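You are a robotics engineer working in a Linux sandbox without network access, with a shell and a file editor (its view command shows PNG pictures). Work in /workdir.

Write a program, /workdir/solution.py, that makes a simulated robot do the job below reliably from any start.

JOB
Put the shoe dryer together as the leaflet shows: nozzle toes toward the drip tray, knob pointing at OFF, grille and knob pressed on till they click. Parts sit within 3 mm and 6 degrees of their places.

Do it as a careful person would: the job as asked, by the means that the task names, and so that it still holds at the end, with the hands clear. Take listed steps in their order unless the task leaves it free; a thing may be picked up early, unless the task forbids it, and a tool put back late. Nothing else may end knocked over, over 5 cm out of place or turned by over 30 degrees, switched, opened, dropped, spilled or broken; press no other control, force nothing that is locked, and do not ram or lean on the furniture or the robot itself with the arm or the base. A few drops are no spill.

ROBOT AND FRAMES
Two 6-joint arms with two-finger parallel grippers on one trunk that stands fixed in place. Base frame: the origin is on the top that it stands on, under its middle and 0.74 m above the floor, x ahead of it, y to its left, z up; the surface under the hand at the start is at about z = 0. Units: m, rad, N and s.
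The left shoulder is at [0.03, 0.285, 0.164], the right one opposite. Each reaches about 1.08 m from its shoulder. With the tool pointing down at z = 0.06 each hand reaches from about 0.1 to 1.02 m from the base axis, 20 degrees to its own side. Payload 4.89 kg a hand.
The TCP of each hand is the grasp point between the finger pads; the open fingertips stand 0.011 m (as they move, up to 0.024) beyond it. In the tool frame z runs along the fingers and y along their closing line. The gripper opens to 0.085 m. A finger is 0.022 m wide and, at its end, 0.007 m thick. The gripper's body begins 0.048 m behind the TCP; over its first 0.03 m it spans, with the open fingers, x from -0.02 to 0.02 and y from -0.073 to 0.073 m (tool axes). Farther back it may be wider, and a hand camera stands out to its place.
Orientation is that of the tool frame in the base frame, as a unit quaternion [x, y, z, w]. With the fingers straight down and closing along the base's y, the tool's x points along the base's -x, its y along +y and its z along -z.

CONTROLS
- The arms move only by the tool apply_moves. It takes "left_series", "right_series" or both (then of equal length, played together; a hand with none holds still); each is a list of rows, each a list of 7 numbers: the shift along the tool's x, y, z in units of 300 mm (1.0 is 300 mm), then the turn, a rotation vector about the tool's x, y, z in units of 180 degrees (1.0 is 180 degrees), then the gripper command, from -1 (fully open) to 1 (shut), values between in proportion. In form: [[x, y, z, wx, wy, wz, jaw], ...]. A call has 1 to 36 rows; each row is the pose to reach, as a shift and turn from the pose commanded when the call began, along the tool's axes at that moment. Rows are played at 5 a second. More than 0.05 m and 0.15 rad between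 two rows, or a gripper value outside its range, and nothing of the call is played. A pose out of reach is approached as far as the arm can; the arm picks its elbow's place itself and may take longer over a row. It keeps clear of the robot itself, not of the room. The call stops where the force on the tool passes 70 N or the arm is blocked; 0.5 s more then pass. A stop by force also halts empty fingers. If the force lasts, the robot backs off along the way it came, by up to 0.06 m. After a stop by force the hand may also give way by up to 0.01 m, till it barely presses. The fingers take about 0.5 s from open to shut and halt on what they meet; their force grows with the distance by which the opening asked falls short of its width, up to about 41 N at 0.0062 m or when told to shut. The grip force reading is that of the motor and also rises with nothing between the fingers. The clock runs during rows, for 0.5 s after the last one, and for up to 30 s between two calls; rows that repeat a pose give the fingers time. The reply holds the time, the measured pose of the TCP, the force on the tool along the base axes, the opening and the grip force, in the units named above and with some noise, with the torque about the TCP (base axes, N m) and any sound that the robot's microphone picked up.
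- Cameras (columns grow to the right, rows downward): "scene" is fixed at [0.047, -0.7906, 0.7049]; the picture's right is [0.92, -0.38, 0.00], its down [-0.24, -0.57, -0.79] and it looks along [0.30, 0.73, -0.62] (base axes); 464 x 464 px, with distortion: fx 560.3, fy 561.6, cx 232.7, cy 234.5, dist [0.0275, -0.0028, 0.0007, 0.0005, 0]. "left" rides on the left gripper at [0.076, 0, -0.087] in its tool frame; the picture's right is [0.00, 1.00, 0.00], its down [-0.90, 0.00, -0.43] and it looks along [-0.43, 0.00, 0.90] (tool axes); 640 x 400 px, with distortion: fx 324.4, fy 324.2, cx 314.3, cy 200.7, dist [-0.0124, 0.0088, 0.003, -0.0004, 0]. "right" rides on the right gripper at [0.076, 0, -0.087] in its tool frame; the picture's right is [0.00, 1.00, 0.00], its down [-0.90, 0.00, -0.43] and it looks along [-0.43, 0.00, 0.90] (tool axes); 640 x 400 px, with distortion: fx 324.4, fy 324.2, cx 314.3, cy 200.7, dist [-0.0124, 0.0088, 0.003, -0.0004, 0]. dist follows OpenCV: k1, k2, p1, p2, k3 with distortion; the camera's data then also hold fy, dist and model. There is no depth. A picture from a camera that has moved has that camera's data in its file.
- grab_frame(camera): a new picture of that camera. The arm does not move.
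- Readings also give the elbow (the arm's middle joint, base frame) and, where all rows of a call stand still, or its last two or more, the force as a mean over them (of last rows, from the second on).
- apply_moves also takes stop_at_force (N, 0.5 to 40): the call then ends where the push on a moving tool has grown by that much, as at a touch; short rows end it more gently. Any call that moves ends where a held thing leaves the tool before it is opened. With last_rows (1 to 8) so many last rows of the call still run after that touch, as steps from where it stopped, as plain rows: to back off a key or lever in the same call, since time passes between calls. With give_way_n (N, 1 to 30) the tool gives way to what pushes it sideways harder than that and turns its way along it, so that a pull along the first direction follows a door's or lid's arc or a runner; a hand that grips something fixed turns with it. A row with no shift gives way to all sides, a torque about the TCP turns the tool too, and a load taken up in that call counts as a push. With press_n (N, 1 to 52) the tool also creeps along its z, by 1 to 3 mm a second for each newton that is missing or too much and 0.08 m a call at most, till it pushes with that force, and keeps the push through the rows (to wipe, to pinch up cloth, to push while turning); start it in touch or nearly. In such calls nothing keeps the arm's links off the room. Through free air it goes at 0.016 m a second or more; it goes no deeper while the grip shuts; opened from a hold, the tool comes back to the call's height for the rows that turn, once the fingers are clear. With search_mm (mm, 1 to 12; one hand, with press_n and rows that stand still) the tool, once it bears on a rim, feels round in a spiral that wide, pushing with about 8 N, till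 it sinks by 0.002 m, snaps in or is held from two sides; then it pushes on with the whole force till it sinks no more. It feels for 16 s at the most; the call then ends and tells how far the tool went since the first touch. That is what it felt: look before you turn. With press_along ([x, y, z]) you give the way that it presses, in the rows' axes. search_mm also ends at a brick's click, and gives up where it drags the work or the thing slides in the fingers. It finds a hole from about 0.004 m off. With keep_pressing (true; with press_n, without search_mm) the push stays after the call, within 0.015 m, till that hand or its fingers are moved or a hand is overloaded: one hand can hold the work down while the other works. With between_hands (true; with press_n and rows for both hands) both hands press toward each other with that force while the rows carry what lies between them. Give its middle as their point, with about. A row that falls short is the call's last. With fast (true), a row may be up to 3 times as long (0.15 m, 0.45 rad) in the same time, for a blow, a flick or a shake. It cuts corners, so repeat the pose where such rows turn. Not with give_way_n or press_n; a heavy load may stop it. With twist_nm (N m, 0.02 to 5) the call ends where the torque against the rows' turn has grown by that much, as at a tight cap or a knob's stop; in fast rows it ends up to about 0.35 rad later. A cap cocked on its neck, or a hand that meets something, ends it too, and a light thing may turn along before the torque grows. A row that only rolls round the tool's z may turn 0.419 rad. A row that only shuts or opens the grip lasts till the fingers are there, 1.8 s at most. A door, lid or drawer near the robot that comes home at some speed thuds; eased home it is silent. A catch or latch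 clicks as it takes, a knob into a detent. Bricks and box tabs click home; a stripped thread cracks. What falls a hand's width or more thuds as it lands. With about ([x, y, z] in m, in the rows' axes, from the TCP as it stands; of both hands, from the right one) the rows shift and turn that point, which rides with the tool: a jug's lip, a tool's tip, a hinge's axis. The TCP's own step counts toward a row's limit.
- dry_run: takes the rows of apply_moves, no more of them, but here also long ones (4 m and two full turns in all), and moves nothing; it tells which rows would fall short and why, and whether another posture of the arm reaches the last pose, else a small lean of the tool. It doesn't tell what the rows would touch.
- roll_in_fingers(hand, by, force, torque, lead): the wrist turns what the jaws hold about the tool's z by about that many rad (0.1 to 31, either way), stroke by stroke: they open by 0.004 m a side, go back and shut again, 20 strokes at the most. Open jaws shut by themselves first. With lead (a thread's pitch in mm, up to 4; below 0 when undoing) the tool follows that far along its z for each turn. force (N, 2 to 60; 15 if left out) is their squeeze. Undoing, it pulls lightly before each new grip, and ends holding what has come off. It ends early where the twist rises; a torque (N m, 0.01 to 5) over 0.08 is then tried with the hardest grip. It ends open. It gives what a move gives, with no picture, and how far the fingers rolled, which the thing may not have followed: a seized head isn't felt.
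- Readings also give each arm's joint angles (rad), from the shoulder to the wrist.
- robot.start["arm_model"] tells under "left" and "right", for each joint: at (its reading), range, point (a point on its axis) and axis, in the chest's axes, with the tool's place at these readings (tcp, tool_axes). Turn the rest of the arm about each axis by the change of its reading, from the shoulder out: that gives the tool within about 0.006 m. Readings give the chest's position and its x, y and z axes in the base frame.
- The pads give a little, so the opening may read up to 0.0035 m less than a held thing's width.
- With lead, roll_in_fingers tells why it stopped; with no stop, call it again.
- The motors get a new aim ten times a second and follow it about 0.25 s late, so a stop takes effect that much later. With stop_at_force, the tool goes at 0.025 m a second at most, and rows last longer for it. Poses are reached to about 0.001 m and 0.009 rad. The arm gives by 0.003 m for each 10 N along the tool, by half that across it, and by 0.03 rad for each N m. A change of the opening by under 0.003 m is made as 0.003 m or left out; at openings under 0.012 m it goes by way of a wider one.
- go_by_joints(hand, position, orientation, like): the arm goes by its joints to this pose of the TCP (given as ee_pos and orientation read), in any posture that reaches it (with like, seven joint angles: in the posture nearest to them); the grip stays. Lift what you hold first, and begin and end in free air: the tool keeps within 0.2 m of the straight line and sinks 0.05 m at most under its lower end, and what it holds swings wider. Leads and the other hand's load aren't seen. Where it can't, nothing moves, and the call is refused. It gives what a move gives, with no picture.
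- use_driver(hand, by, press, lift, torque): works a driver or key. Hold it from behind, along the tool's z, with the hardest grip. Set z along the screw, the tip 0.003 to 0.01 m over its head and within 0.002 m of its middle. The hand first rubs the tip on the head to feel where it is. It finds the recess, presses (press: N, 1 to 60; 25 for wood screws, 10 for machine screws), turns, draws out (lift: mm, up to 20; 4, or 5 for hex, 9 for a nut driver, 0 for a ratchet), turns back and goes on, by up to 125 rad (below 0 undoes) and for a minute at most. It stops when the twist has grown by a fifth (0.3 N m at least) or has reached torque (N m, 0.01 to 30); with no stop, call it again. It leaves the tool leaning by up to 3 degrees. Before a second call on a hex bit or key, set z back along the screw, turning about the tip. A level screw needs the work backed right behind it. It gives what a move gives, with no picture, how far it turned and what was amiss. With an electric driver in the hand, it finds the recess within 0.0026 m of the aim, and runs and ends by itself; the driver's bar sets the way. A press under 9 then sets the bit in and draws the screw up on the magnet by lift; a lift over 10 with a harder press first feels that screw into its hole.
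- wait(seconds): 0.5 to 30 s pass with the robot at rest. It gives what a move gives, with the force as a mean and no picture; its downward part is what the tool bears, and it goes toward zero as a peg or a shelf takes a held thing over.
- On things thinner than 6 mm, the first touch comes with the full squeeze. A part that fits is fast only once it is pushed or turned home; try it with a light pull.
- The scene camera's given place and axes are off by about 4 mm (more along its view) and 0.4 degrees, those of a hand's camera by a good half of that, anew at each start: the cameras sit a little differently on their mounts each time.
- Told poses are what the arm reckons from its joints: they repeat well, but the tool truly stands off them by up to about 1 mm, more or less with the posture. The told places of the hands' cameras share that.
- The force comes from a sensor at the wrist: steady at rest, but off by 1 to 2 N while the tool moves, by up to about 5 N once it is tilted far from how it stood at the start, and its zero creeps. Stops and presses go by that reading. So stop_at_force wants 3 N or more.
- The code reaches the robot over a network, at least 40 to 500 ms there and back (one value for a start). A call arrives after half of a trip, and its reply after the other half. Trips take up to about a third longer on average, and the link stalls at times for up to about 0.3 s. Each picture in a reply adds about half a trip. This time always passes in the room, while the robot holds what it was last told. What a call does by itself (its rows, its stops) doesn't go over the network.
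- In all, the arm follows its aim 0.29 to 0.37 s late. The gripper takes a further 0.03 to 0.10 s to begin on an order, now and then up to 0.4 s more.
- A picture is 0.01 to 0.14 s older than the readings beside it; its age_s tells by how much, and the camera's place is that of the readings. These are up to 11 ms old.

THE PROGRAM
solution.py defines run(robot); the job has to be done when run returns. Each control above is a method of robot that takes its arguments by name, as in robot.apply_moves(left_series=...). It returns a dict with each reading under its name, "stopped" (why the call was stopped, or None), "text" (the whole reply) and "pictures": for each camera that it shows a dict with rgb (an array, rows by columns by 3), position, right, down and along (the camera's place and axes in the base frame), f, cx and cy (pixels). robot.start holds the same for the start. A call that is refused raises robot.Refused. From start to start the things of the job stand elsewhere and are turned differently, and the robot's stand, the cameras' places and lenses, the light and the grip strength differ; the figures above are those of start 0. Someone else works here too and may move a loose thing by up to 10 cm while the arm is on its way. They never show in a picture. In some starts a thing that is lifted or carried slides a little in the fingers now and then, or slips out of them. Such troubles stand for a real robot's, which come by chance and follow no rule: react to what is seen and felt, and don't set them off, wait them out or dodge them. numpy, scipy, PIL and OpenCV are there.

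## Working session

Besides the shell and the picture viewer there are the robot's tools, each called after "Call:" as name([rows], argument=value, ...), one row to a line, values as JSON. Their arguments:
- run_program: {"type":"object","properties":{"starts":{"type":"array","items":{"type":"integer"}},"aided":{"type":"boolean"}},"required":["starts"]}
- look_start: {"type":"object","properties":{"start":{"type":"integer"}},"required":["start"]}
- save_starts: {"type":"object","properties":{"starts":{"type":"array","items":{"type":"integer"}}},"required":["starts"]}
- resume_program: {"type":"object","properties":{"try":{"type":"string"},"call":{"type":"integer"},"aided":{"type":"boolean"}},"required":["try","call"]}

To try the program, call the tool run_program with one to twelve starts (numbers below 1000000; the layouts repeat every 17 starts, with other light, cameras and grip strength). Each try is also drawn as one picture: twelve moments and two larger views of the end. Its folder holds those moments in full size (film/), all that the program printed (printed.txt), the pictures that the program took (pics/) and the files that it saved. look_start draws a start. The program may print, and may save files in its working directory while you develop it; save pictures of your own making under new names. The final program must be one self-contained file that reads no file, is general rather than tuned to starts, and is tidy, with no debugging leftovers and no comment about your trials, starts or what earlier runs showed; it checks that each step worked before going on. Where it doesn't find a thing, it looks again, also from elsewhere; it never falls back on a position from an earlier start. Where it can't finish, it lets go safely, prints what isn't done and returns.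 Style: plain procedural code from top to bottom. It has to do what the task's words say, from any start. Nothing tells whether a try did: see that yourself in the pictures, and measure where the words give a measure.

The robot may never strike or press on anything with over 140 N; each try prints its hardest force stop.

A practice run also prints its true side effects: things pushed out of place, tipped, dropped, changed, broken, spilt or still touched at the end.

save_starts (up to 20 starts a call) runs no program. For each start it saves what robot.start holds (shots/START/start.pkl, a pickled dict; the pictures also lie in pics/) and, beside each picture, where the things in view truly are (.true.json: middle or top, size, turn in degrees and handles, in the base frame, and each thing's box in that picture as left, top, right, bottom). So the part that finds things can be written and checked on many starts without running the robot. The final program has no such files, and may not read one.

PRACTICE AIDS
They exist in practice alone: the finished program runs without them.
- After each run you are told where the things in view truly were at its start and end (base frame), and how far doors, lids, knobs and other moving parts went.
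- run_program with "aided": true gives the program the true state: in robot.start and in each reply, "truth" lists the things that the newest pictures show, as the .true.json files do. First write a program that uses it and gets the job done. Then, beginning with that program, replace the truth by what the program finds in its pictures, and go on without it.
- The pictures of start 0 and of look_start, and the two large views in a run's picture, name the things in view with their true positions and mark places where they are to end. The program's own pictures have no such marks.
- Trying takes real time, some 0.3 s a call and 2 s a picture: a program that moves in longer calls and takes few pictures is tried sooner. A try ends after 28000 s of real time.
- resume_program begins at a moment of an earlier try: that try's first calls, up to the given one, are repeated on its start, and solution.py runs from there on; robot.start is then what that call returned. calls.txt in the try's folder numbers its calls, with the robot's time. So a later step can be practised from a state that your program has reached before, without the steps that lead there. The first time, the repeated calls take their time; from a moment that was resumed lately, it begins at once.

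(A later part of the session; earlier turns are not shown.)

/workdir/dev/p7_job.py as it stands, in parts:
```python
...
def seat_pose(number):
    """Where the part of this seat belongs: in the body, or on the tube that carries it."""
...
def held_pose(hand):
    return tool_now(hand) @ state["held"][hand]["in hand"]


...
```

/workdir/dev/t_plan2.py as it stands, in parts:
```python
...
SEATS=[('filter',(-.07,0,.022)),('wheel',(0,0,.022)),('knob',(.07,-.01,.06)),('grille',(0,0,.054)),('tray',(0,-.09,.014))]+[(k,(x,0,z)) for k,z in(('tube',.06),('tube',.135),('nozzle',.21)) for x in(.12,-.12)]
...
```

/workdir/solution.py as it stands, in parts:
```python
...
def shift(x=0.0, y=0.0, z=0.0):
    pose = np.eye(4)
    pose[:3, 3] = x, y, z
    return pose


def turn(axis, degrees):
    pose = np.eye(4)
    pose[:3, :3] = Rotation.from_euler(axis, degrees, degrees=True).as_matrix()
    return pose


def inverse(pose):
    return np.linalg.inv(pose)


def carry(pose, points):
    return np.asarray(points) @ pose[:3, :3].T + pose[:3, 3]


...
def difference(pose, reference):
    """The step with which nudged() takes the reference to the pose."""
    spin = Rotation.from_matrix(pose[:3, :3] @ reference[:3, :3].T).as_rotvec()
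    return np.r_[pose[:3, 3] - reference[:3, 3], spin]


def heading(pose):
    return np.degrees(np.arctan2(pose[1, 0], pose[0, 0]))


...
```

```bash
cd /workdir; for f in vlib.py t_find.py run_find.sh t_plan2.py x_base.py; do echo "#### $f"; cat dev/$f; done; ls runs; ls runs/010_start5; ls pics | head -30
```

```text
#### vlib.py
import pickle,glob,time,sys
for f in [f[:-3].split('/')[-1] for f in sorted(glob.glob('/workdir/dev/p[0-9]_*.py'))]: exec(open(f'/workdir/dev/{f}.py').read())
def reset(): state.update({'mount':{},'told mount':{},'calibrated':set(),'held':{},'table tint':{},'views':[],'right edge':.66,'far wall':.69,'left wall':.54})
def load(path):
    d=pickle.load(open(path,'rb')); reset(); V=[]
    for c in d['pics']:
        state['reading']=c['reading']; v=make_view(c['hand'],c); v.update(tag=c['tag'],rgb=c['rgb'],truth=c['truth'],reading=c['reading']); V.append(v)
    return V,d['truth']
def loadpk(path):
    c=pickle.load(open(path,'rb')); h=c['hand']; r=dict(pickle.load(open('/workdir/shots/0/start.pkl','rb')))
    for k in('ee_pos','orientation','grip_width','joint angles'): r[h+'_'+k]=c[k]
    r[OTHER[h]+'_joint angles']=[-2.5,-.5,0,1,1,1.5,0]
    state['reading']=r; v=make_view(h,c); v['rgb']=c['rgb']; v['tag']=path.split('/')[-1]; return v
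KIND={'dryer body':'body','fan wheel':'wheel','charcoal filter':'filter','drip tray':'tray','air tube':'tube','shoe nozzle':'nozzle','fan grille':'grille','timer knob':'knob','dryer leaflet':'leaflet'}
def true_pose(t):
    k=KIND[t['name']]; P=shift(*t['centre'][:2])@turn('z',t['yaw'])
    if k=='body': P=P@shift(y=.03)
    if k=='nozzle': P=P@shift(y=.014)
    if k=='filter' and t['tilt']: P=P@shift(z=.007)@turn('y',90)@shift(z=-.027)
    return P
def draw(view,found,scale=3,size=None,gam=.7):
    px=found['pixels']; lo=np.maximum(px.min(0)-12,0).astype(int); hi=np.minimum(px.max(0)+12,[639,399]).astype(int)
    if size: scale=size/max(hi-lo)
    im=(255*(view['rgb'][lo[1]:hi[1],lo[0]:hi[0],::-1]/255.)**gam).astype('u1'); im=cv2.resize(im,None,fx=scale,fy=scale,interpolation=cv2.INTER_CUBIC)
    for p,g in zip(px,found['good']):
        cv2.circle(im,tuple(map(int,np.round(((p-lo+.5)*scale-.5)*16))),14,(0,255,0) if g else (0,0,255),-1,cv2.LINE_AA,4)
    if size: o=np.zeros((size,size,3),'u1'); o[:im.shape[0],:im.shape[1]]=im[:size,:size]; im=o
    return im
def sheet(ims,cols,name='a'):
    H=max(i.shape[0] for i in ims);W=max(i.shape[1] for i in ims)
    o=np.zeros((H*((len(ims)+cols-1)//cols),W*cols,3),np.uint8)
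    for k,i in enumerate(ims): o[k//cols*H:k//cols*H+i.shape[0],k%cols*W:k%cols*W+i.shape[1]]=i
    cv2.imwrite('/workdir/pics/'+name+'.png',o)
def measure(make,par,obs,spread,sig=None,rounds=3,spans=(7,4,3),fixed=()):
    """obs: list of [views,pose]; fits dims in par (dict, mm)"""
    keys=[k for k in par if k not in fixed]; p0=dict(par); anchors=[o[1] for o in obs]
    for it in range(rounds):
        m=make({k:v/1000 for k,v in par.items()}); dm=[make({j:(v+(.05 if j==k else 0))/1000 for j,v in par.items()}) for k in keys]
        A=np.diag([1/(sig or 3)**2]*len(keys)); b=A@np.array([p0[k]-par[k] for k in keys]); res=[]
        for o,an in zip(obs,anchors):
            r=fit_model(o[0],m,o[1],spread,spans=spans,anchor=an); r=fit_model(o[0],m,r['pose'],spread,spans=(3,),anchor=an); o[1]=r['pose']; res.append(r)
            Js,Jp,w,y=[],[],[],[]
            for f in r['each']:
                if not f: continue
                e=f['edge']; t=(np.linalg.norm(f['local']-m['from'][e],axis=1)/np.linalg.norm(m['to'][e]-m['from'][e],axis=1))[:,None]
                Js.append(np.stack([(((d['from'][e]*(1-t)+d['to'][e]*t-f['local'])@o[1][:3,:3].T)*f['slope'][:,:3]).sum(1)/.05 for d in dm],1)); Jp.append(f['slope']); w.append(f['weight']); y.append(f['place'])
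            if not Js: continue
            Js,Jp,w,y=map(np.concatenate,(Js,Jp,w,y)); Pr=np.diag(1/np.square(spread)); Hp=np.linalg.inv(Jp.T@(Jp*w[:,None])+Pr); C=Js.T@(Jp*w[:,None])
            A+=Js.T@(Js*w[:,None])-C@Hp@C.T; b+=Js.T@(w*y)-C@Hp@(Jp.T@(w*y)-Pr@difference(o[1],an))
        d=np.linalg.solve(A,b)
        for k,x in zip(keys,d): par[k]+=x
    sd=np.sqrt(np.diag(np.linalg.inv(A)))
    print(' '.join(f'{k}={par[k]:.2f}({s:.2f})' for k,s in zip(keys,sd)),'support',np.mean([r['support'] for r in res]).round(2))
    return res
_cp=camera_pose
def camera_pose(view): return view['camera'] if 'camera' in view else _cp(view)
RUNS=['007_start0','007_start9','007_start13']+[f'008_start{k}' for k in(1,2,3,4,5,6,7,8,10,11,12,16)]
def cached():
    C=pickle.load(open('/workdir/dev/cache.pkl','rb'))
    for V,T in C.values():
        for v in V: v['image']=cv2.GaussianBlur(np.asarray(v['rgb'],np.float32),(0,0),.6); v['load']=[]
    return C
#### t_find.py
exec(open('/workdir/dev/vlib.py').read())
for f in (sys.argv[1:] or RUNS):
    V,T=load(f'runs/{f}/data.pkl'); S=[v for v in V if v['tag']=='s']; t0=time.time(); out=[]
    def rep(x):
        c=[(np.linalg.norm(np.array(t['centre'][:2])-middle(x)[:2]) if t['tilt'] else np.linalg.norm(true_pose(t)[:2,3]-x['pose'][:2,3]),i) for i,t in enumerate(T) if KIND.get(t['name'])==x['kind']]; d,i=min(c); per=KINDS[x['kind']][1] or (360 if x['kind']=='knob' else .01)
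        dy=(heading(x['pose'])-T[i]['yaw']+per/2)%per-per/2
        out.append(f"{x['kind'][:2]} {x['worth']:.2f}"+(f" {d*1000:.1f}/{dy:.1f}" if d>.002 or abs(dy)>2 else '')+('' if is_upright(x['pose']) else ' LY')+(' !!!' if d>.004 or abs(dy)>4 else ''))
    measure_table(S,[]); votes=colour_votes(S,[]); known=[]
    for k in('body','leaflet'):
        r=detect(S,votes,k,1,known,.3) if k=='body' else detect_leaflet(S,known[0],.4); known+=r; [rep(x) for x in r]
        if not r: out.append(k+' MISSING')
    t1=time.time()
    for h in HANDS:
        B,s=calibrate(h,[v for v in V if v['hand']==h and v['tag'] in('s','body')],known[0]['pose'],known[1:]); out.append(f'cal {s:.2f}')
    known[0]['pose']=B; S=[v for v in V if v['tag'] in('s','body')]; t2=time.time()
    measure_table(S,known); out.append(str(np.round([state[k] for k in('left wall','far wall','right edge')],3))); votes=colour_votes(S,known); t3=time.time()
    for k,n in(('tray',1),('nozzle',2),('wheel',1),('filter',1),('grille',1),('tube',4),('knob',1)):
        r=detect(S,votes,k,n+1,known,.3); known+=r[:n]; [rep(x) for x in r[:n]]; out+=[f'(extra {x["worth"]:.2f})' for x in r[n:]]
        if len(r)<n: out.append(k+' MISSING')
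    print(f[4:],' | '.join(out),np.diff([t0,t1,t2,t3,time.time()]).round(1),flush=True)
#### run_find.sh
export OMP_NUM_THREADS=1 OPENBLAS_NUM_THREADS=1
(python3 dev/t_find.py 007_start0 007_start9 007_start13 008_start1 008_start2 008_start3 008_start4 008_start5 > /tmp/a.txt &  python3 dev/t_find.py 008_start6 008_start7 008_start8 008_start10 008_start11 008_start12 008_start16 > /tmp/b.txt; wait); cat /tmp/a.txt /tmp/b.txt
#### t_plan2.py
exec(open('/workdir/dev/vlib.py').read())
import json,os
SEATS=[('filter',(-.07,0,.022)),('wheel',(0,0,.022)),('knob',(.07,-.01,.06)),('grille',(0,0,.054)),('tray',(0,-.09,.014))]+[(k,(x,0,z)) for k,z in(('tube',.06),('tube',.135),('nozzle',.21)) for x in(.12,-.12)]
WALL={0:.538,9:.638,13:.638,1:.638,2:.538,3:.538,4:.538,5:.638,6:.538,7:.538,8:.588,10:.538,11:.538,12:.688,16:.638,14:.538,15:.588}
def layout(s):
    f=[r for r in RUNS if r.endswith(f'start{s}')]
    if f: T=pickle.load(open(f'/workdir/runs/{f[0]}/data.pkl','rb'))['truth']
    else:
        T=[]
        for p in glob.glob(f'/workdir/shots/{s}/pics/*.true.json'):
            j=json.load(open(p)); j=j if isinstance(j,list) else j['things']
            T+=[t for t in j if 'centre' in t and not any(t['name']==u['name'] and t['centre']==u['centre'] for u in T)]
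    return [t for t in T if t['name'] in KIND]
if not os.path.exists('/workdir/dev/layouts.pkl'): pickle.dump({s:layout(s) for s in range(17)},open('/workdir/dev/layouts.pkl','wb'))
LAY=pickle.load(open('/workdir/dev/layouts.pkl','rb'))
def setup(s):
    reset(); state.update(reading=pickle.load(open(f'/workdir/shots/{s}/start.pkl','rb')),unknown=[]); state['left wall']=WALL[s]; state['right edge']=1.17-WALL[s]
    state['things']=[{'kind':KIND[t['name']],'pose':true_pose(t)} for t in LAY[s]]; state['body']=[t for t in state['things'] if t['kind']=='body'][0]
if __name__=='__main__':
  for s in map(int,sys.argv[1:]):
    setup(s); out=[]; t0=time.time()
    for k,at in SEATS:
        seat=state['body']['pose']@shift(*at)
        for it in range(5):
            P=[p for p in state['things'] if p['kind']==k and p.get('seat') is None]
            plans=[(plan_fitting(p,seat),p) for p in P]; plans=[x for x in plans if x[0]]
            if plans:
                pl,p=max(plans,key=lambda x:x[0]['score']); p['pose']=pl['goal']; p['seat']=1; out.append(f"{k[:2]}:{pl['hand'][0]}{pl['score']*1000:.0f}"+('n' if pl['opening']-pl['width']<.012 else '')+('w' if pl['merit']<1 else '')); break
            t1=time.time(); h=next((h for h in(plan_help(p,seat) for p in P) if h),None)
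            if not h: out.append(k+' STUCK' if P else k+' absent'); [p.update(seat=1,pose=seat) for p in P[:1]]; break
            out.append(f"[move {h[0]['kind']} {h[0]['pose'][:2,3].round(2)} {h[1]['hand'][0]} tilt{h[1]['tilt']} w{h[1]['width']} ->{h[1]['goal'][:2,3].round(2)} {time.time()-t1:.1f}s]"); h[0]['pose']=h[1]['goal']
    print(s,' '.join(out),f'{time.time()-t0:.1f}s',flush=True)
#### x_base.py
import pickle,time
CAM=np.eye(4); CAM[:3,:3]=np.array([[0,1,0],[-.903,0,-.43],[-.43,0,.903]]).T; CAM[:3,3]=.076,0,-.087
CAM[:3,:3]=Rotation.from_matrix(CAM[:3,:3]).as_matrix()
def aim(eye,target,yaw):
    along=unit(np.array(target,float)-eye); f=np.array([np.cos(np.radians(yaw)),np.sin(np.radians(yaw)),0])
    right=unit(np.cross(f,along)); c=shift(*eye); c[:3,:3]=np.c_[right,np.cross(along,right),along]
    return c@inverse(CAM)
PICS=[]; OBS=[block(shift(),1,1,0,.1),block(shift(.62,.053),.1,.21,0,.27)]
PARK={'left':aim((.42,.40,.46),(.42,.40,0),0),'right':aim((.40,-.40,.46),(.40,-.40,0),0)}
def shot(h,tag,names=()):
    r=state['robot'].grab_frame(camera=h); c=dict(r['pictures'][h]); c.update(hand=h,tag=tag,truth=r['truth'],reading={k:v for k,v in state['reading'].items() if k not in('pictures','truth','arm_model')}); PICS.append(c)
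    for t in r['truth']:
        if t['name'] in names and (t['centre'][2]>.012 and abs(t['centre'][1]-.05)<.2 and t['centre'][0]<.42 or t['name'] not in('air tube','shoe nozzle')): print('   truth',tag,t['name'],t['centre'],t['yaw'],t['tilt'],t['foot_top_z'],{k:v for k,v in t.items() if k not in('name','centre','yaw','tilt','foot_top_z','size','box')})
def goto(h,T):
    q=joints_for(h,T)[0]; oa=whole_arm(OTHER[h])
    p=None if np.isnan(q).any() else find_path(h,model_joints(h),q,lambda j:clearance(h,j,OBS,opening_now(h),None,oa))
    if p is None: raise Trouble(f'no path {h} {T[:3,3]} {q}')
    follow(h,p)
def log(h,tag,ref=None):
    r=state['reading']; d=difference(tool_now(h),ref)*1000 if ref is not None else np.r_[tool_now(h)[:3,3]*1000,0,0,0]
    extra={k:v for k,v in r.items() if not k.startswith(('left_','right_','chest')) and k not in('pictures','truth','text','stopped','time_s') and 'joints allow' not in k and not k.startswith('stopped')}
    print(tag,np.round(d,1),'F',np.round(r[h+'_ft_force'],1),'T',np.round(r[h+'_ft_torque'],2),'w',r[h+'_grip_width'],(r['stopped'] or '').split(':',1)[-1][:45],extra or '')
def pick(h,T,op,lift=.2):
    goto(h,shift(z=max(.2-T[2,3],.1))@T); set_jaws(h,op); glide(h,shift(z=.03)@T); glide(h,T,.01); set_jaws(h,0); log(h,' grip',T); glide(h,shift(z=lift)@T)
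def begin(robot):
    state.update(robot=robot,reading=robot.start,jaw={h:-1.0 for h in HANDS}); state['far wall']=.735; state['left wall']=.685
002_start1
003_start0
004_start5
005_start5
006_start5
007_start0
007_start13
007_start9
008_start1
008_start10
008_start11
008_start12
008_start16
008_start2
008_start3
008_start4
008_start5
008_start6
008_start7
008_start8
009_start5
010_start5
011_start22
calls.txt
data.pkl
film
film.png
pics
printed.txt
solution.py
a.png
b.png
filter.png
grille.png
knob.png
nozzle.png
scenes0.png
scenes1.png
tray.png
tube.png
wheel.png
```

```bash
cd /workdir; cat > dev/build.sh <<'EOF'
#!/bin/bash
# build.sh [dev]
cd /workdir
cat dev/p[1-7]_*.py > solution.py
if [ "$1" != "" ]; then cat dev/x_dev.py >> solution.py; fi
for f in "${@:2}"; do cat $f >> solution.py; done
python3 -c "import ast;ast.parse(open('/workdir/solution.py').read())" && wc -l solution.py
EOF
chmod +x dev/build.sh
cat > dev/x_dev.py <<'EOF'


# ================================================================ dev wrapper
import pickle, time, traceback, sys, copy, builtins
_LOG = open("log.txt", "w")
_REC = []
_KIND = {'dryer body': 'body', 'fan wheel': 'wheel', 'charcoal filter': 'filter', 'drip tray': 'tray', 'air tube': 'tube',
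         'shoe nozzle': 'nozzle', 'fan grille': 'grille', 'timer knob': 'knob', 'dryer leaflet': 'leaflet'}
_N = [0]
def _log(*a):
    _LOG.write(f"[{_N[0]:3d} {state['reading'].get('time_s', 0):6.1f}] " + " ".join(map(str, a)) + "\n"); _LOG.flush()
def print(*a):
    _log("PRINT", *a); builtins.print(f"[{state['reading'].get('time_s', 0):.0f}]", *a)
def _p(P):
    return f"{np.round(P[:3, 3] * 1000, 1).tolist()} yaw {heading(P):.1f} tilt {np.degrees(np.arccos(np.clip(abs(P[2, 2]), 0, 1))):.1f}"
def _d(A, B):
    d = difference(A, B); return f"{np.round(d[:3] * 1000, 2).tolist()} {np.round(np.degrees(d[3:]), 2).tolist()}"
class _Robot:
    def __init__(s, r): s.r = r; s.start = r.start; s.Refused = r.Refused
    def apply_moves(s, **k):
        _N[0] += 1
        h = 'left' if 'left_series' in k else 'right'
        try: o = s.r.apply_moves(**k)
        except Exception as e: _log('   REFUSED', e, k); raise
        who = [f.name for f in traceback.extract_stack()[-7:-1] if f.name not in ('play', 'w', 'run', '<module>', 'assemble')]
        state['reading'] = o
        _log('    ', h[0], '/'.join(who[-3:]), len(k[h + '_series']), {a: b for a, b in k.items() if 'series' not in a and a != 'press_along'} or '',
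             np.round(np.array(o[h + '_ee_pos']) * 1000, 1).tolist(), 'F', o.get(h + '_mean force', o[h + '_ft_force']), 'T', o[h + '_ft_torque'], 'w', o[h + '_grip_width'],
             ('STOP ' + o['stopped'][:90]) if o['stopped'] else '', ('HEARD ' + str(o['heard'])) if o.get('heard') else '')
        if 'search_mm' in k: _log('      ', o['text'][:600].replace('\n', ' '))
        return o
    def grab_frame(s, camera):
        _N[0] += 1
        o = s.r.grab_frame(camera=camera)
        who = [f.name for f in traceback.extract_stack()[-7:-1] if f.name not in ('take_view', 'w', 'run', '<module>', 'assemble')]
        c = dict(o['pictures'][camera]); rgb = c.pop('rgb')
        c.update(png=cv2.imencode('.png', np.asarray(rgb)[..., ::-1])[1].tobytes(), hand=camera, tag='/'.join(who[-3:]), call=_N[0], truth=o.get('truth'),
                 reading={k: v for k, v in state['reading'].items() if k not in ('pictures', 'truth', 'arm_model')},
                 state=copy.deepcopy({k: v for k, v in state.items() if k not in ('robot', 'reading')}))
        _REC.append(c); _log('     view', len(_REC) - 1, camera, c['tag'], 'age', c.get('age_s'))
        _TRUTH[:] = o.get('truth') or []
        return o
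    def __getattr__(s, n): return getattr(s.r, n)
_TRUTH = []
def _truth(kind, P):
    c = carry(P, MODELS[kind]['middle'])
    ts = [t for t in _TRUTH if _KIND.get(t['name']) == kind]
    if not ts: return ''
    t = min(ts, key=lambda t: np.linalg.norm(t['centre'] - c))
    Q = shift(*t['centre'][:2], t['foot_top_z'][0]) @ turn('z', t['yaw']) @ shift(y={'body': .03, 'nozzle': .014}.get(kind, 0))
    return f"TRUE {np.round(Q[:3, 3] * 1000, 0).tolist()} yaw {t['yaw']} tilt {t['tilt']}"
def _wrap(name, before=None, after=None):
    f = globals()[name]
    def w(*a, **k):
        t0 = time.process_time(); b = before(*a, **k) if before else None
        try: o = f(*a, **k)
        except Trouble as e:
            _log(' !', name, e); raise
        if after: after(o, b, time.process_time() - t0, *a, **k)
        return o
    globals()[name] = w
def _things(*a, **k):
    for t in state['things']: _log('   thing', t['kind'], _p(t['pose']), 'worth %.2f' % t['worth'], 'seat', t.get('seat'))
    _log('   walls', state['far wall'], state['left wall'], state['right edge'])
_LASTFIT = [None]
_wrap('fit_model', after=lambda o, *a, **k: _LASTFIT.__setitem__(0, o))
_wrap('explore', after=_things); _wrap('find_lost', after=_things)
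_wrap('calibrate', after=lambda o, b, t, h, *a: _log('  calibrate', h, _d(state['mount'][h], state['told mount'][h]), 'body', _p(o[0]), 'agree %.2f' % o[1], 'cpu %.1f' % t))
_wrap('fill_seat', before=lambda n: _log('SEAT', n, SEATS[n][0]))
_wrap('take', before=lambda p, pl: _log(' take', p['kind'], _p(p['pose']), pl['hand'], 'tilt', pl['tilt'], 'width', pl['width'], 'open %.3f' % pl['opening'], 'score %.4f' % pl['score'], 'goal', _p(pl['goal'])))
_wrap('measure_held', before=lambda h, v: state['held'][h]['in hand'], after=lambda o, b, t, h, v: _log('  held', _d(state['held'][h]['in hand'], b), 'sup %.2f seen %.2f' % (_LASTFIT[0]['support'], _LASTFIT[0]['seen']), _p(held_pose(h)), _truth(state['held'][h]['kind'], held_pose(h))))
_wrap('measure_seat', before=lambda v, n: (state['body']['pose'], seat_pose(n)), after=lambda o, b, t, v, n: _log('  body', _d(state['body']['pose'], b[0]), 'seat', _d(seat_pose(n), b[1]), 'sup %.2f seen %.2f' % (_LASTFIT[0]['support'], _LASTFIT[0]['seen']), _p(seat_pose(n)), _truth('body', state['body']['pose'])))
_wrap('misfit', after=lambda o, b, t, v, p: _log('  misfit', p['kind'], o, _p(inverse(state['body']['pose']) @ p['pose']), 'sup %.2f seen %.2f' % (_LASTFIT[0]['support'], _LASTFIT[0]['seen']), _truth(p['kind'], p['pose'])))
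_wrap('lose', before=lambda t: _log('  LOSE', t['kind'], _p(t['pose']), 'sup %.2f seen %.2f' % (_LASTFIT[0]['support'], _LASTFIT[0]['seen']), _LASTFIT[0].get('worth')))
_wrap('go', after=lambda o, b, t, h, T, *a, **k: None if o and t < 3 else _log('  go', h, o, _p(T), 'cpu %.1f' % t))
_wrap('plan_help', after=lambda o, b, t, *a: _log('  plan_help', bool(o), 'cpu %.1f' % t))
_wrap('recover', before=lambda: _log('RECOVER')); _wrap('inspect', before=lambda: _log('INSPECT')); _wrap('leave', before=lambda: _log('LEAVE'))
_PECKS = {}
_wrap('press', before=lambda h, f, r, **k: _PECKS.__setitem__(state['held'][h]['kind'], _PECKS.get(state['held'][h]['kind'], 0) + (f == 6)))
_run = run
def run(robot):
    t0 = time.time()
    try: _run(_Robot(robot))
    except BaseException:
        print(traceback.format_exc()[-1500:])
    finally:
        pickle.dump(_REC, open('rec.pkl', 'wb'))
        if 'body' in state: _things()
        builtins.print('pecks', _PECKS, 'views', len(_REC), 'calls', _N[0], 'real %.0f cpu %.0f' % (time.time() - t0, time.process_time()))
EOF
dev/build.sh dev
export OMP_NUM_THREADS=1 OPENBLAS_NUM_THREADS=1; python3 dev/t_plan2.py 0 12; bash dev/run_find.sh
```

```text
1886 solution.py
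0 fi:l35 wh:l36 kn:r34 gr:l35 tr:r32 tu:r35 tu:r35 tu:l34 [move tube [0.07 0.12] r tilt15 w0.036 ->[0.12 0.11] 0.4s] tu:r35 no:r36 no:r34 1.8s
12 [move filter [0.14 0.22] r tilt0 w0.0535 ->[ 0.39 -0.19] 1.6s] [move filter [ 0.39 -0.19] r tilt-30 w0.0695 ->[ 0.42 -0.19] 0.3s] fi:r35 wh:r31 kn:r33 gr:l35 tr:r32 tu:r36 tu:l35 tu:l34 tu:r32 no:r35 no:r32 3.4s
start0 bo 0.77 | le 0.99 3.5/0.1 | cal 0.99 | cal 1.00 | [0.538 0.69  0.631] | tr 0.94 | no 0.93 | no 0.98 | wh 0.98 | fi 0.85 | gr 0.80 | tu 0.86 | tu 0.84 | tu 0.82 | tu 0.77 | (extra 0.39) | kn 0.96 [ 5.9  1.   1.8 15.6]
start9 bo 0.66 3.2/0.3 | le 0.70 | cal 0.99 | cal 0.99 | [0.638 0.688 0.531] | tr 0.94 | no 0.95 | no 0.93 | wh 0.97 | fi 0.86 | gr 0.90 | (extra 0.33) | tu 0.88 | tu 0.89 | tu 0.99 | tu 0.82 | (extra 0.39) | kn 0.97 | (extra 0.56) [ 6.1  0.9  1.6 12.4]
start13 bo 0.75 3.0/-0.0 | le 0.59 | cal 0.99 | cal 0.99 | [0.638 0.69  0.531] | tr 0.92 | no 0.97 | no 0.99 | wh 0.97 | fi 0.70 | (extra 0.36) | gr 0.92 | tu 0.94 | tu 0.90 | tu 0.93 | tu 0.82 | kn 0.97 [ 5.6  0.9  1.4 12.9]
start1 bo 0.72 | le 0.83 | cal 0.99 | cal 0.99 | [0.638 0.69  0.531] | tr 0.94 | no 0.98 | no 0.92 | wh 0.98 | fi 0.81 | gr 0.91 | (extra 0.33) | tu 0.91 | tu 0.94 | tu 0.95 | tu 0.86 | (extra 0.47) | kn 0.98 | (extra 0.42) [ 6.4  0.9  1.7 12.4]
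start2 bo 0.90 2.9/-0.1 | le 0.92 2.4/0.0 | cal 0.97 | cal 0.95 | [0.538 0.69  0.629] | tr 0.94 | no 0.96 | no 0.93 | wh 0.95 | fi 0.88 | (extra 0.38) | gr 0.90 | (extra 0.31) | tu 0.96 | tu 0.86 | tu 0.85 | tu 0.78 | (extra 0.47) | kn 0.93 | (extra 0.62) [ 7.3  0.8  1.4 12.5]
start3 bo 0.76 2.1/-0.2 | le 1.00 3.9/0.2 | cal 0.99 | cal 1.00 | [0.538 0.69  0.631] | tr 0.96 | no 0.99 | no 0.93 | wh 0.95 | fi 0.82 | gr 0.87 | (extra 0.35) | tu 0.91 | tu 0.87 | tu 0.86 | tu 0.83 | (extra 0.38) | kn 0.97 | (extra 0.50) [ 6.3  0.8  1.2 15.7]
start4 bo 0.71 | le 0.81 | cal 0.96 | cal 0.98 | [0.54  0.69  0.629] | tr 0.95 | no 0.88 | no 0.91 | wh 0.95 | fi 0.79 | gr 0.86 | (extra 0.31) | tu 0.93 | tu 0.89 | tu 0.85 | tu 0.84 | (extra 0.43) | kn 1.00 [ 6.4  0.8  1.3 14.6]
start5 bo 0.64 | le 0.65 5.5/0.1 !!! | cal 0.99 | cal 0.99 | [0.638 0.69  0.529] | tr 0.95 | no 0.95 | no 0.97 | wh 0.95 | fi 0.73 | gr 0.89 | tu 0.89 | tu 0.87 | tu 0.86 | tu 0.85 | (extra 0.34) | kn 0.98 | (extra 0.49) [ 6.1  0.7  1.2 15.6]
start6 bo 0.80 2.8/-0.2 | le 1.00 | cal 0.99 | cal 0.99 | [0.538 0.69  0.631] | tr 0.91 | no 0.93 | no 0.98 | wh 0.96 | fi 0.78 | gr 0.81 | tu 0.92 | tu 0.88 | tu 0.82 | tu 0.80 | kn 0.95 | (extra 0.44) [ 5.8  1.   1.7 15. ]
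start7 bo 0.71 2.8/0.1 | le 0.76 4.6/0.1 !!! | cal 0.99 | cal 0.99 | [0.538 0.69  0.631] | tr 0.89 | no 0.99 | no 0.94 | wh 0.92 | fi 0.72 | gr 0.85 | (extra 0.37) | tu 0.85 | tu 0.84 | tu 0.77 | tu 0.70 | (extra 0.36) | kn 0.97 0.6/3.0 [ 5.9  0.8  1.5 16.2]
start8 bo 0.74 4.1/0.4 !!! | le 0.73 4.2/0.3 !!! | cal 0.99 | cal 0.99 | [0.59  0.69  0.581] | tr 0.92 2.5/0.6 | no 0.88 | no 0.86 | wh 0.96 | fi 0.70 | gr 0.88 | tu 0.93 | tu 0.90 | tu 0.86 | tu 0.80 1.1/2.3 | (extra 0.35) | kn 0.95 | (extra 0.52) [ 5.5  0.8  1.6 13.5]
start10 bo 0.70 2.9/-0.4 | le 0.60 3.7/0.4 | cal 0.99 | cal 0.99 | [0.538 0.69  0.631] | tr 0.97 | no 0.95 | no 0.97 | wh 0.98 | fi 0.86 | gr 0.79 | (extra 0.33) | tu 0.95 | tu 0.88 | tu 0.86 | tu 0.80 | (extra 0.43) | kn 0.98 [ 6.5  0.8  1.3 15.6]
start11 bo 0.79 | le 0.96 2.3/-0.3 | cal 0.93 | cal 0.97 | [0.538 0.69  0.629] | tr 0.85 | no 0.93 | no 0.90 | wh 0.97 | fi 0.63 | (extra 0.37) | gr 0.79 | tu 0.89 | tu 0.83 | tu 0.83 | tu 0.80 | (extra 0.46) | kn 0.96 [ 5.9  0.8  1.3 16.8]
start12 bo 0.61 3.7/0.4 | le 0.54 4.2/0.3 !!! | cal 0.99 | cal 0.98 | [0.69  0.69  0.481] | tr 0.96 | no 0.93 | no 0.94 | wh 0.94 | fi 0.90 0.8/10.9 LY !!! | gr 0.90 | tu 0.93 | tu 0.95 | tu 0.97 | tu 0.84 | (extra 0.41) | kn 0.98 | (extra 0.42) [ 6.5  0.8  1.3 11.8]
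start16 bo 0.74 | le 0.99 2.8/0.0 | cal 0.99 | cal 0.97 | [0.638 0.738 0.531] | tr 0.98 | no 0.95 | no 0.97 | wh 0.91 | fi 0.74 | gr 0.95 | (extra 0.37) | tu 0.93 | tu 0.96 | tu 0.99 | tu 0.88 | (extra 0.45) | kn 0.97 0.9/-3.8 [ 6.3  0.8  1.2 12.4]
```

Call:
run_program(starts=[5], aided=true)

```text
start 5: the program ran to its end; ended at 1636 s after 1019 calls; force stops 0; side effects: none; picture: runs/012_start5/film.png
truly, at the start (base frame, m): dryer body middle [0.303, 0.053, 0.04], turned -90.0 degrees; fan wheel middle [0.354, -0.205, 0.014], turned -9.0 degrees; charcoal filter middle [0.455, 0.4, 0.027], turned 106.0 degrees; drip tray middle [0.24, 0.384, 0.011], turned -75.0 degrees; air tube middle [0.453, -0.016, 0.048], turned 141.0 degrees; air tube middle [0.109, 0.17, 0.048], turned 151.0 degrees; air tube middle [0.409, 0.268, 0.048], turned -180.0 degrees; air tube middle [0.441, 0.058, 0.048], turned -5.0 degrees; shoe nozzle middle [0.443, -0.191, 0.049], turned -7.0 degrees; shoe nozzle middle [0.504, -0.33, 0.049], turned -167.0 degrees; fan grille middle [0.199, -0.208, 0.012], turned -49.0 degrees; timer knob middle [0.362, -0.329, 0.01], turned -56.0 degrees; dryer leaflet middle [0.617, 0.053, 0.133], turned -90.0 degrees
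truly, at the end (base frame, m): dryer body middle [0.303, 0.049, 0.04], turned -89.0 degrees; fan wheel middle [0.333, 0.05, 0.036], turned 19.0 degrees; charcoal filter middle [0.332, 0.12, 0.049], turned 91.0 degrees; drip tray middle [0.296, -0.366, 0.011], turned -179.0 degrees; air tube middle [0.453, -0.016, 0.048], turned 141.0 degrees; air tube middle [0.409, 0.268, 0.048], turned -180.0 degrees; air tube middle [0.441, 0.058, 0.048], turned -5.0 degrees; shoe nozzle middle [0.443, -0.191, 0.049], turned -7.0 degrees; shoe nozzle middle [0.504, -0.33, 0.049], turned -167.0 degrees; fan grille middle [0.333, 0.05, 0.066], turned -17.0 degrees; timer knob middle [0.324, -0.02, 0.07], turned -89.0 degrees; dryer leaflet middle [0.617, 0.053, 0.133], turned -90.0 degrees
[416] the knob does not go in
[749] the tray does not go in
[909] the tray does not go in
[1089] the tray does not go in
[1252] the tray does not go in
[1418] the tray does not go in
[1592] the tray does not go in
[1626] the tray is not in the fingers
[1636] Not done: tray, tube, tube, tube, tube, nozzle, nozzle
pecks {'filter': 6, 'wheel': 2, 'knob': 16, 'grille': 1, 'tray': 60} views 230 calls 1019 real 2263 cpu 33
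```

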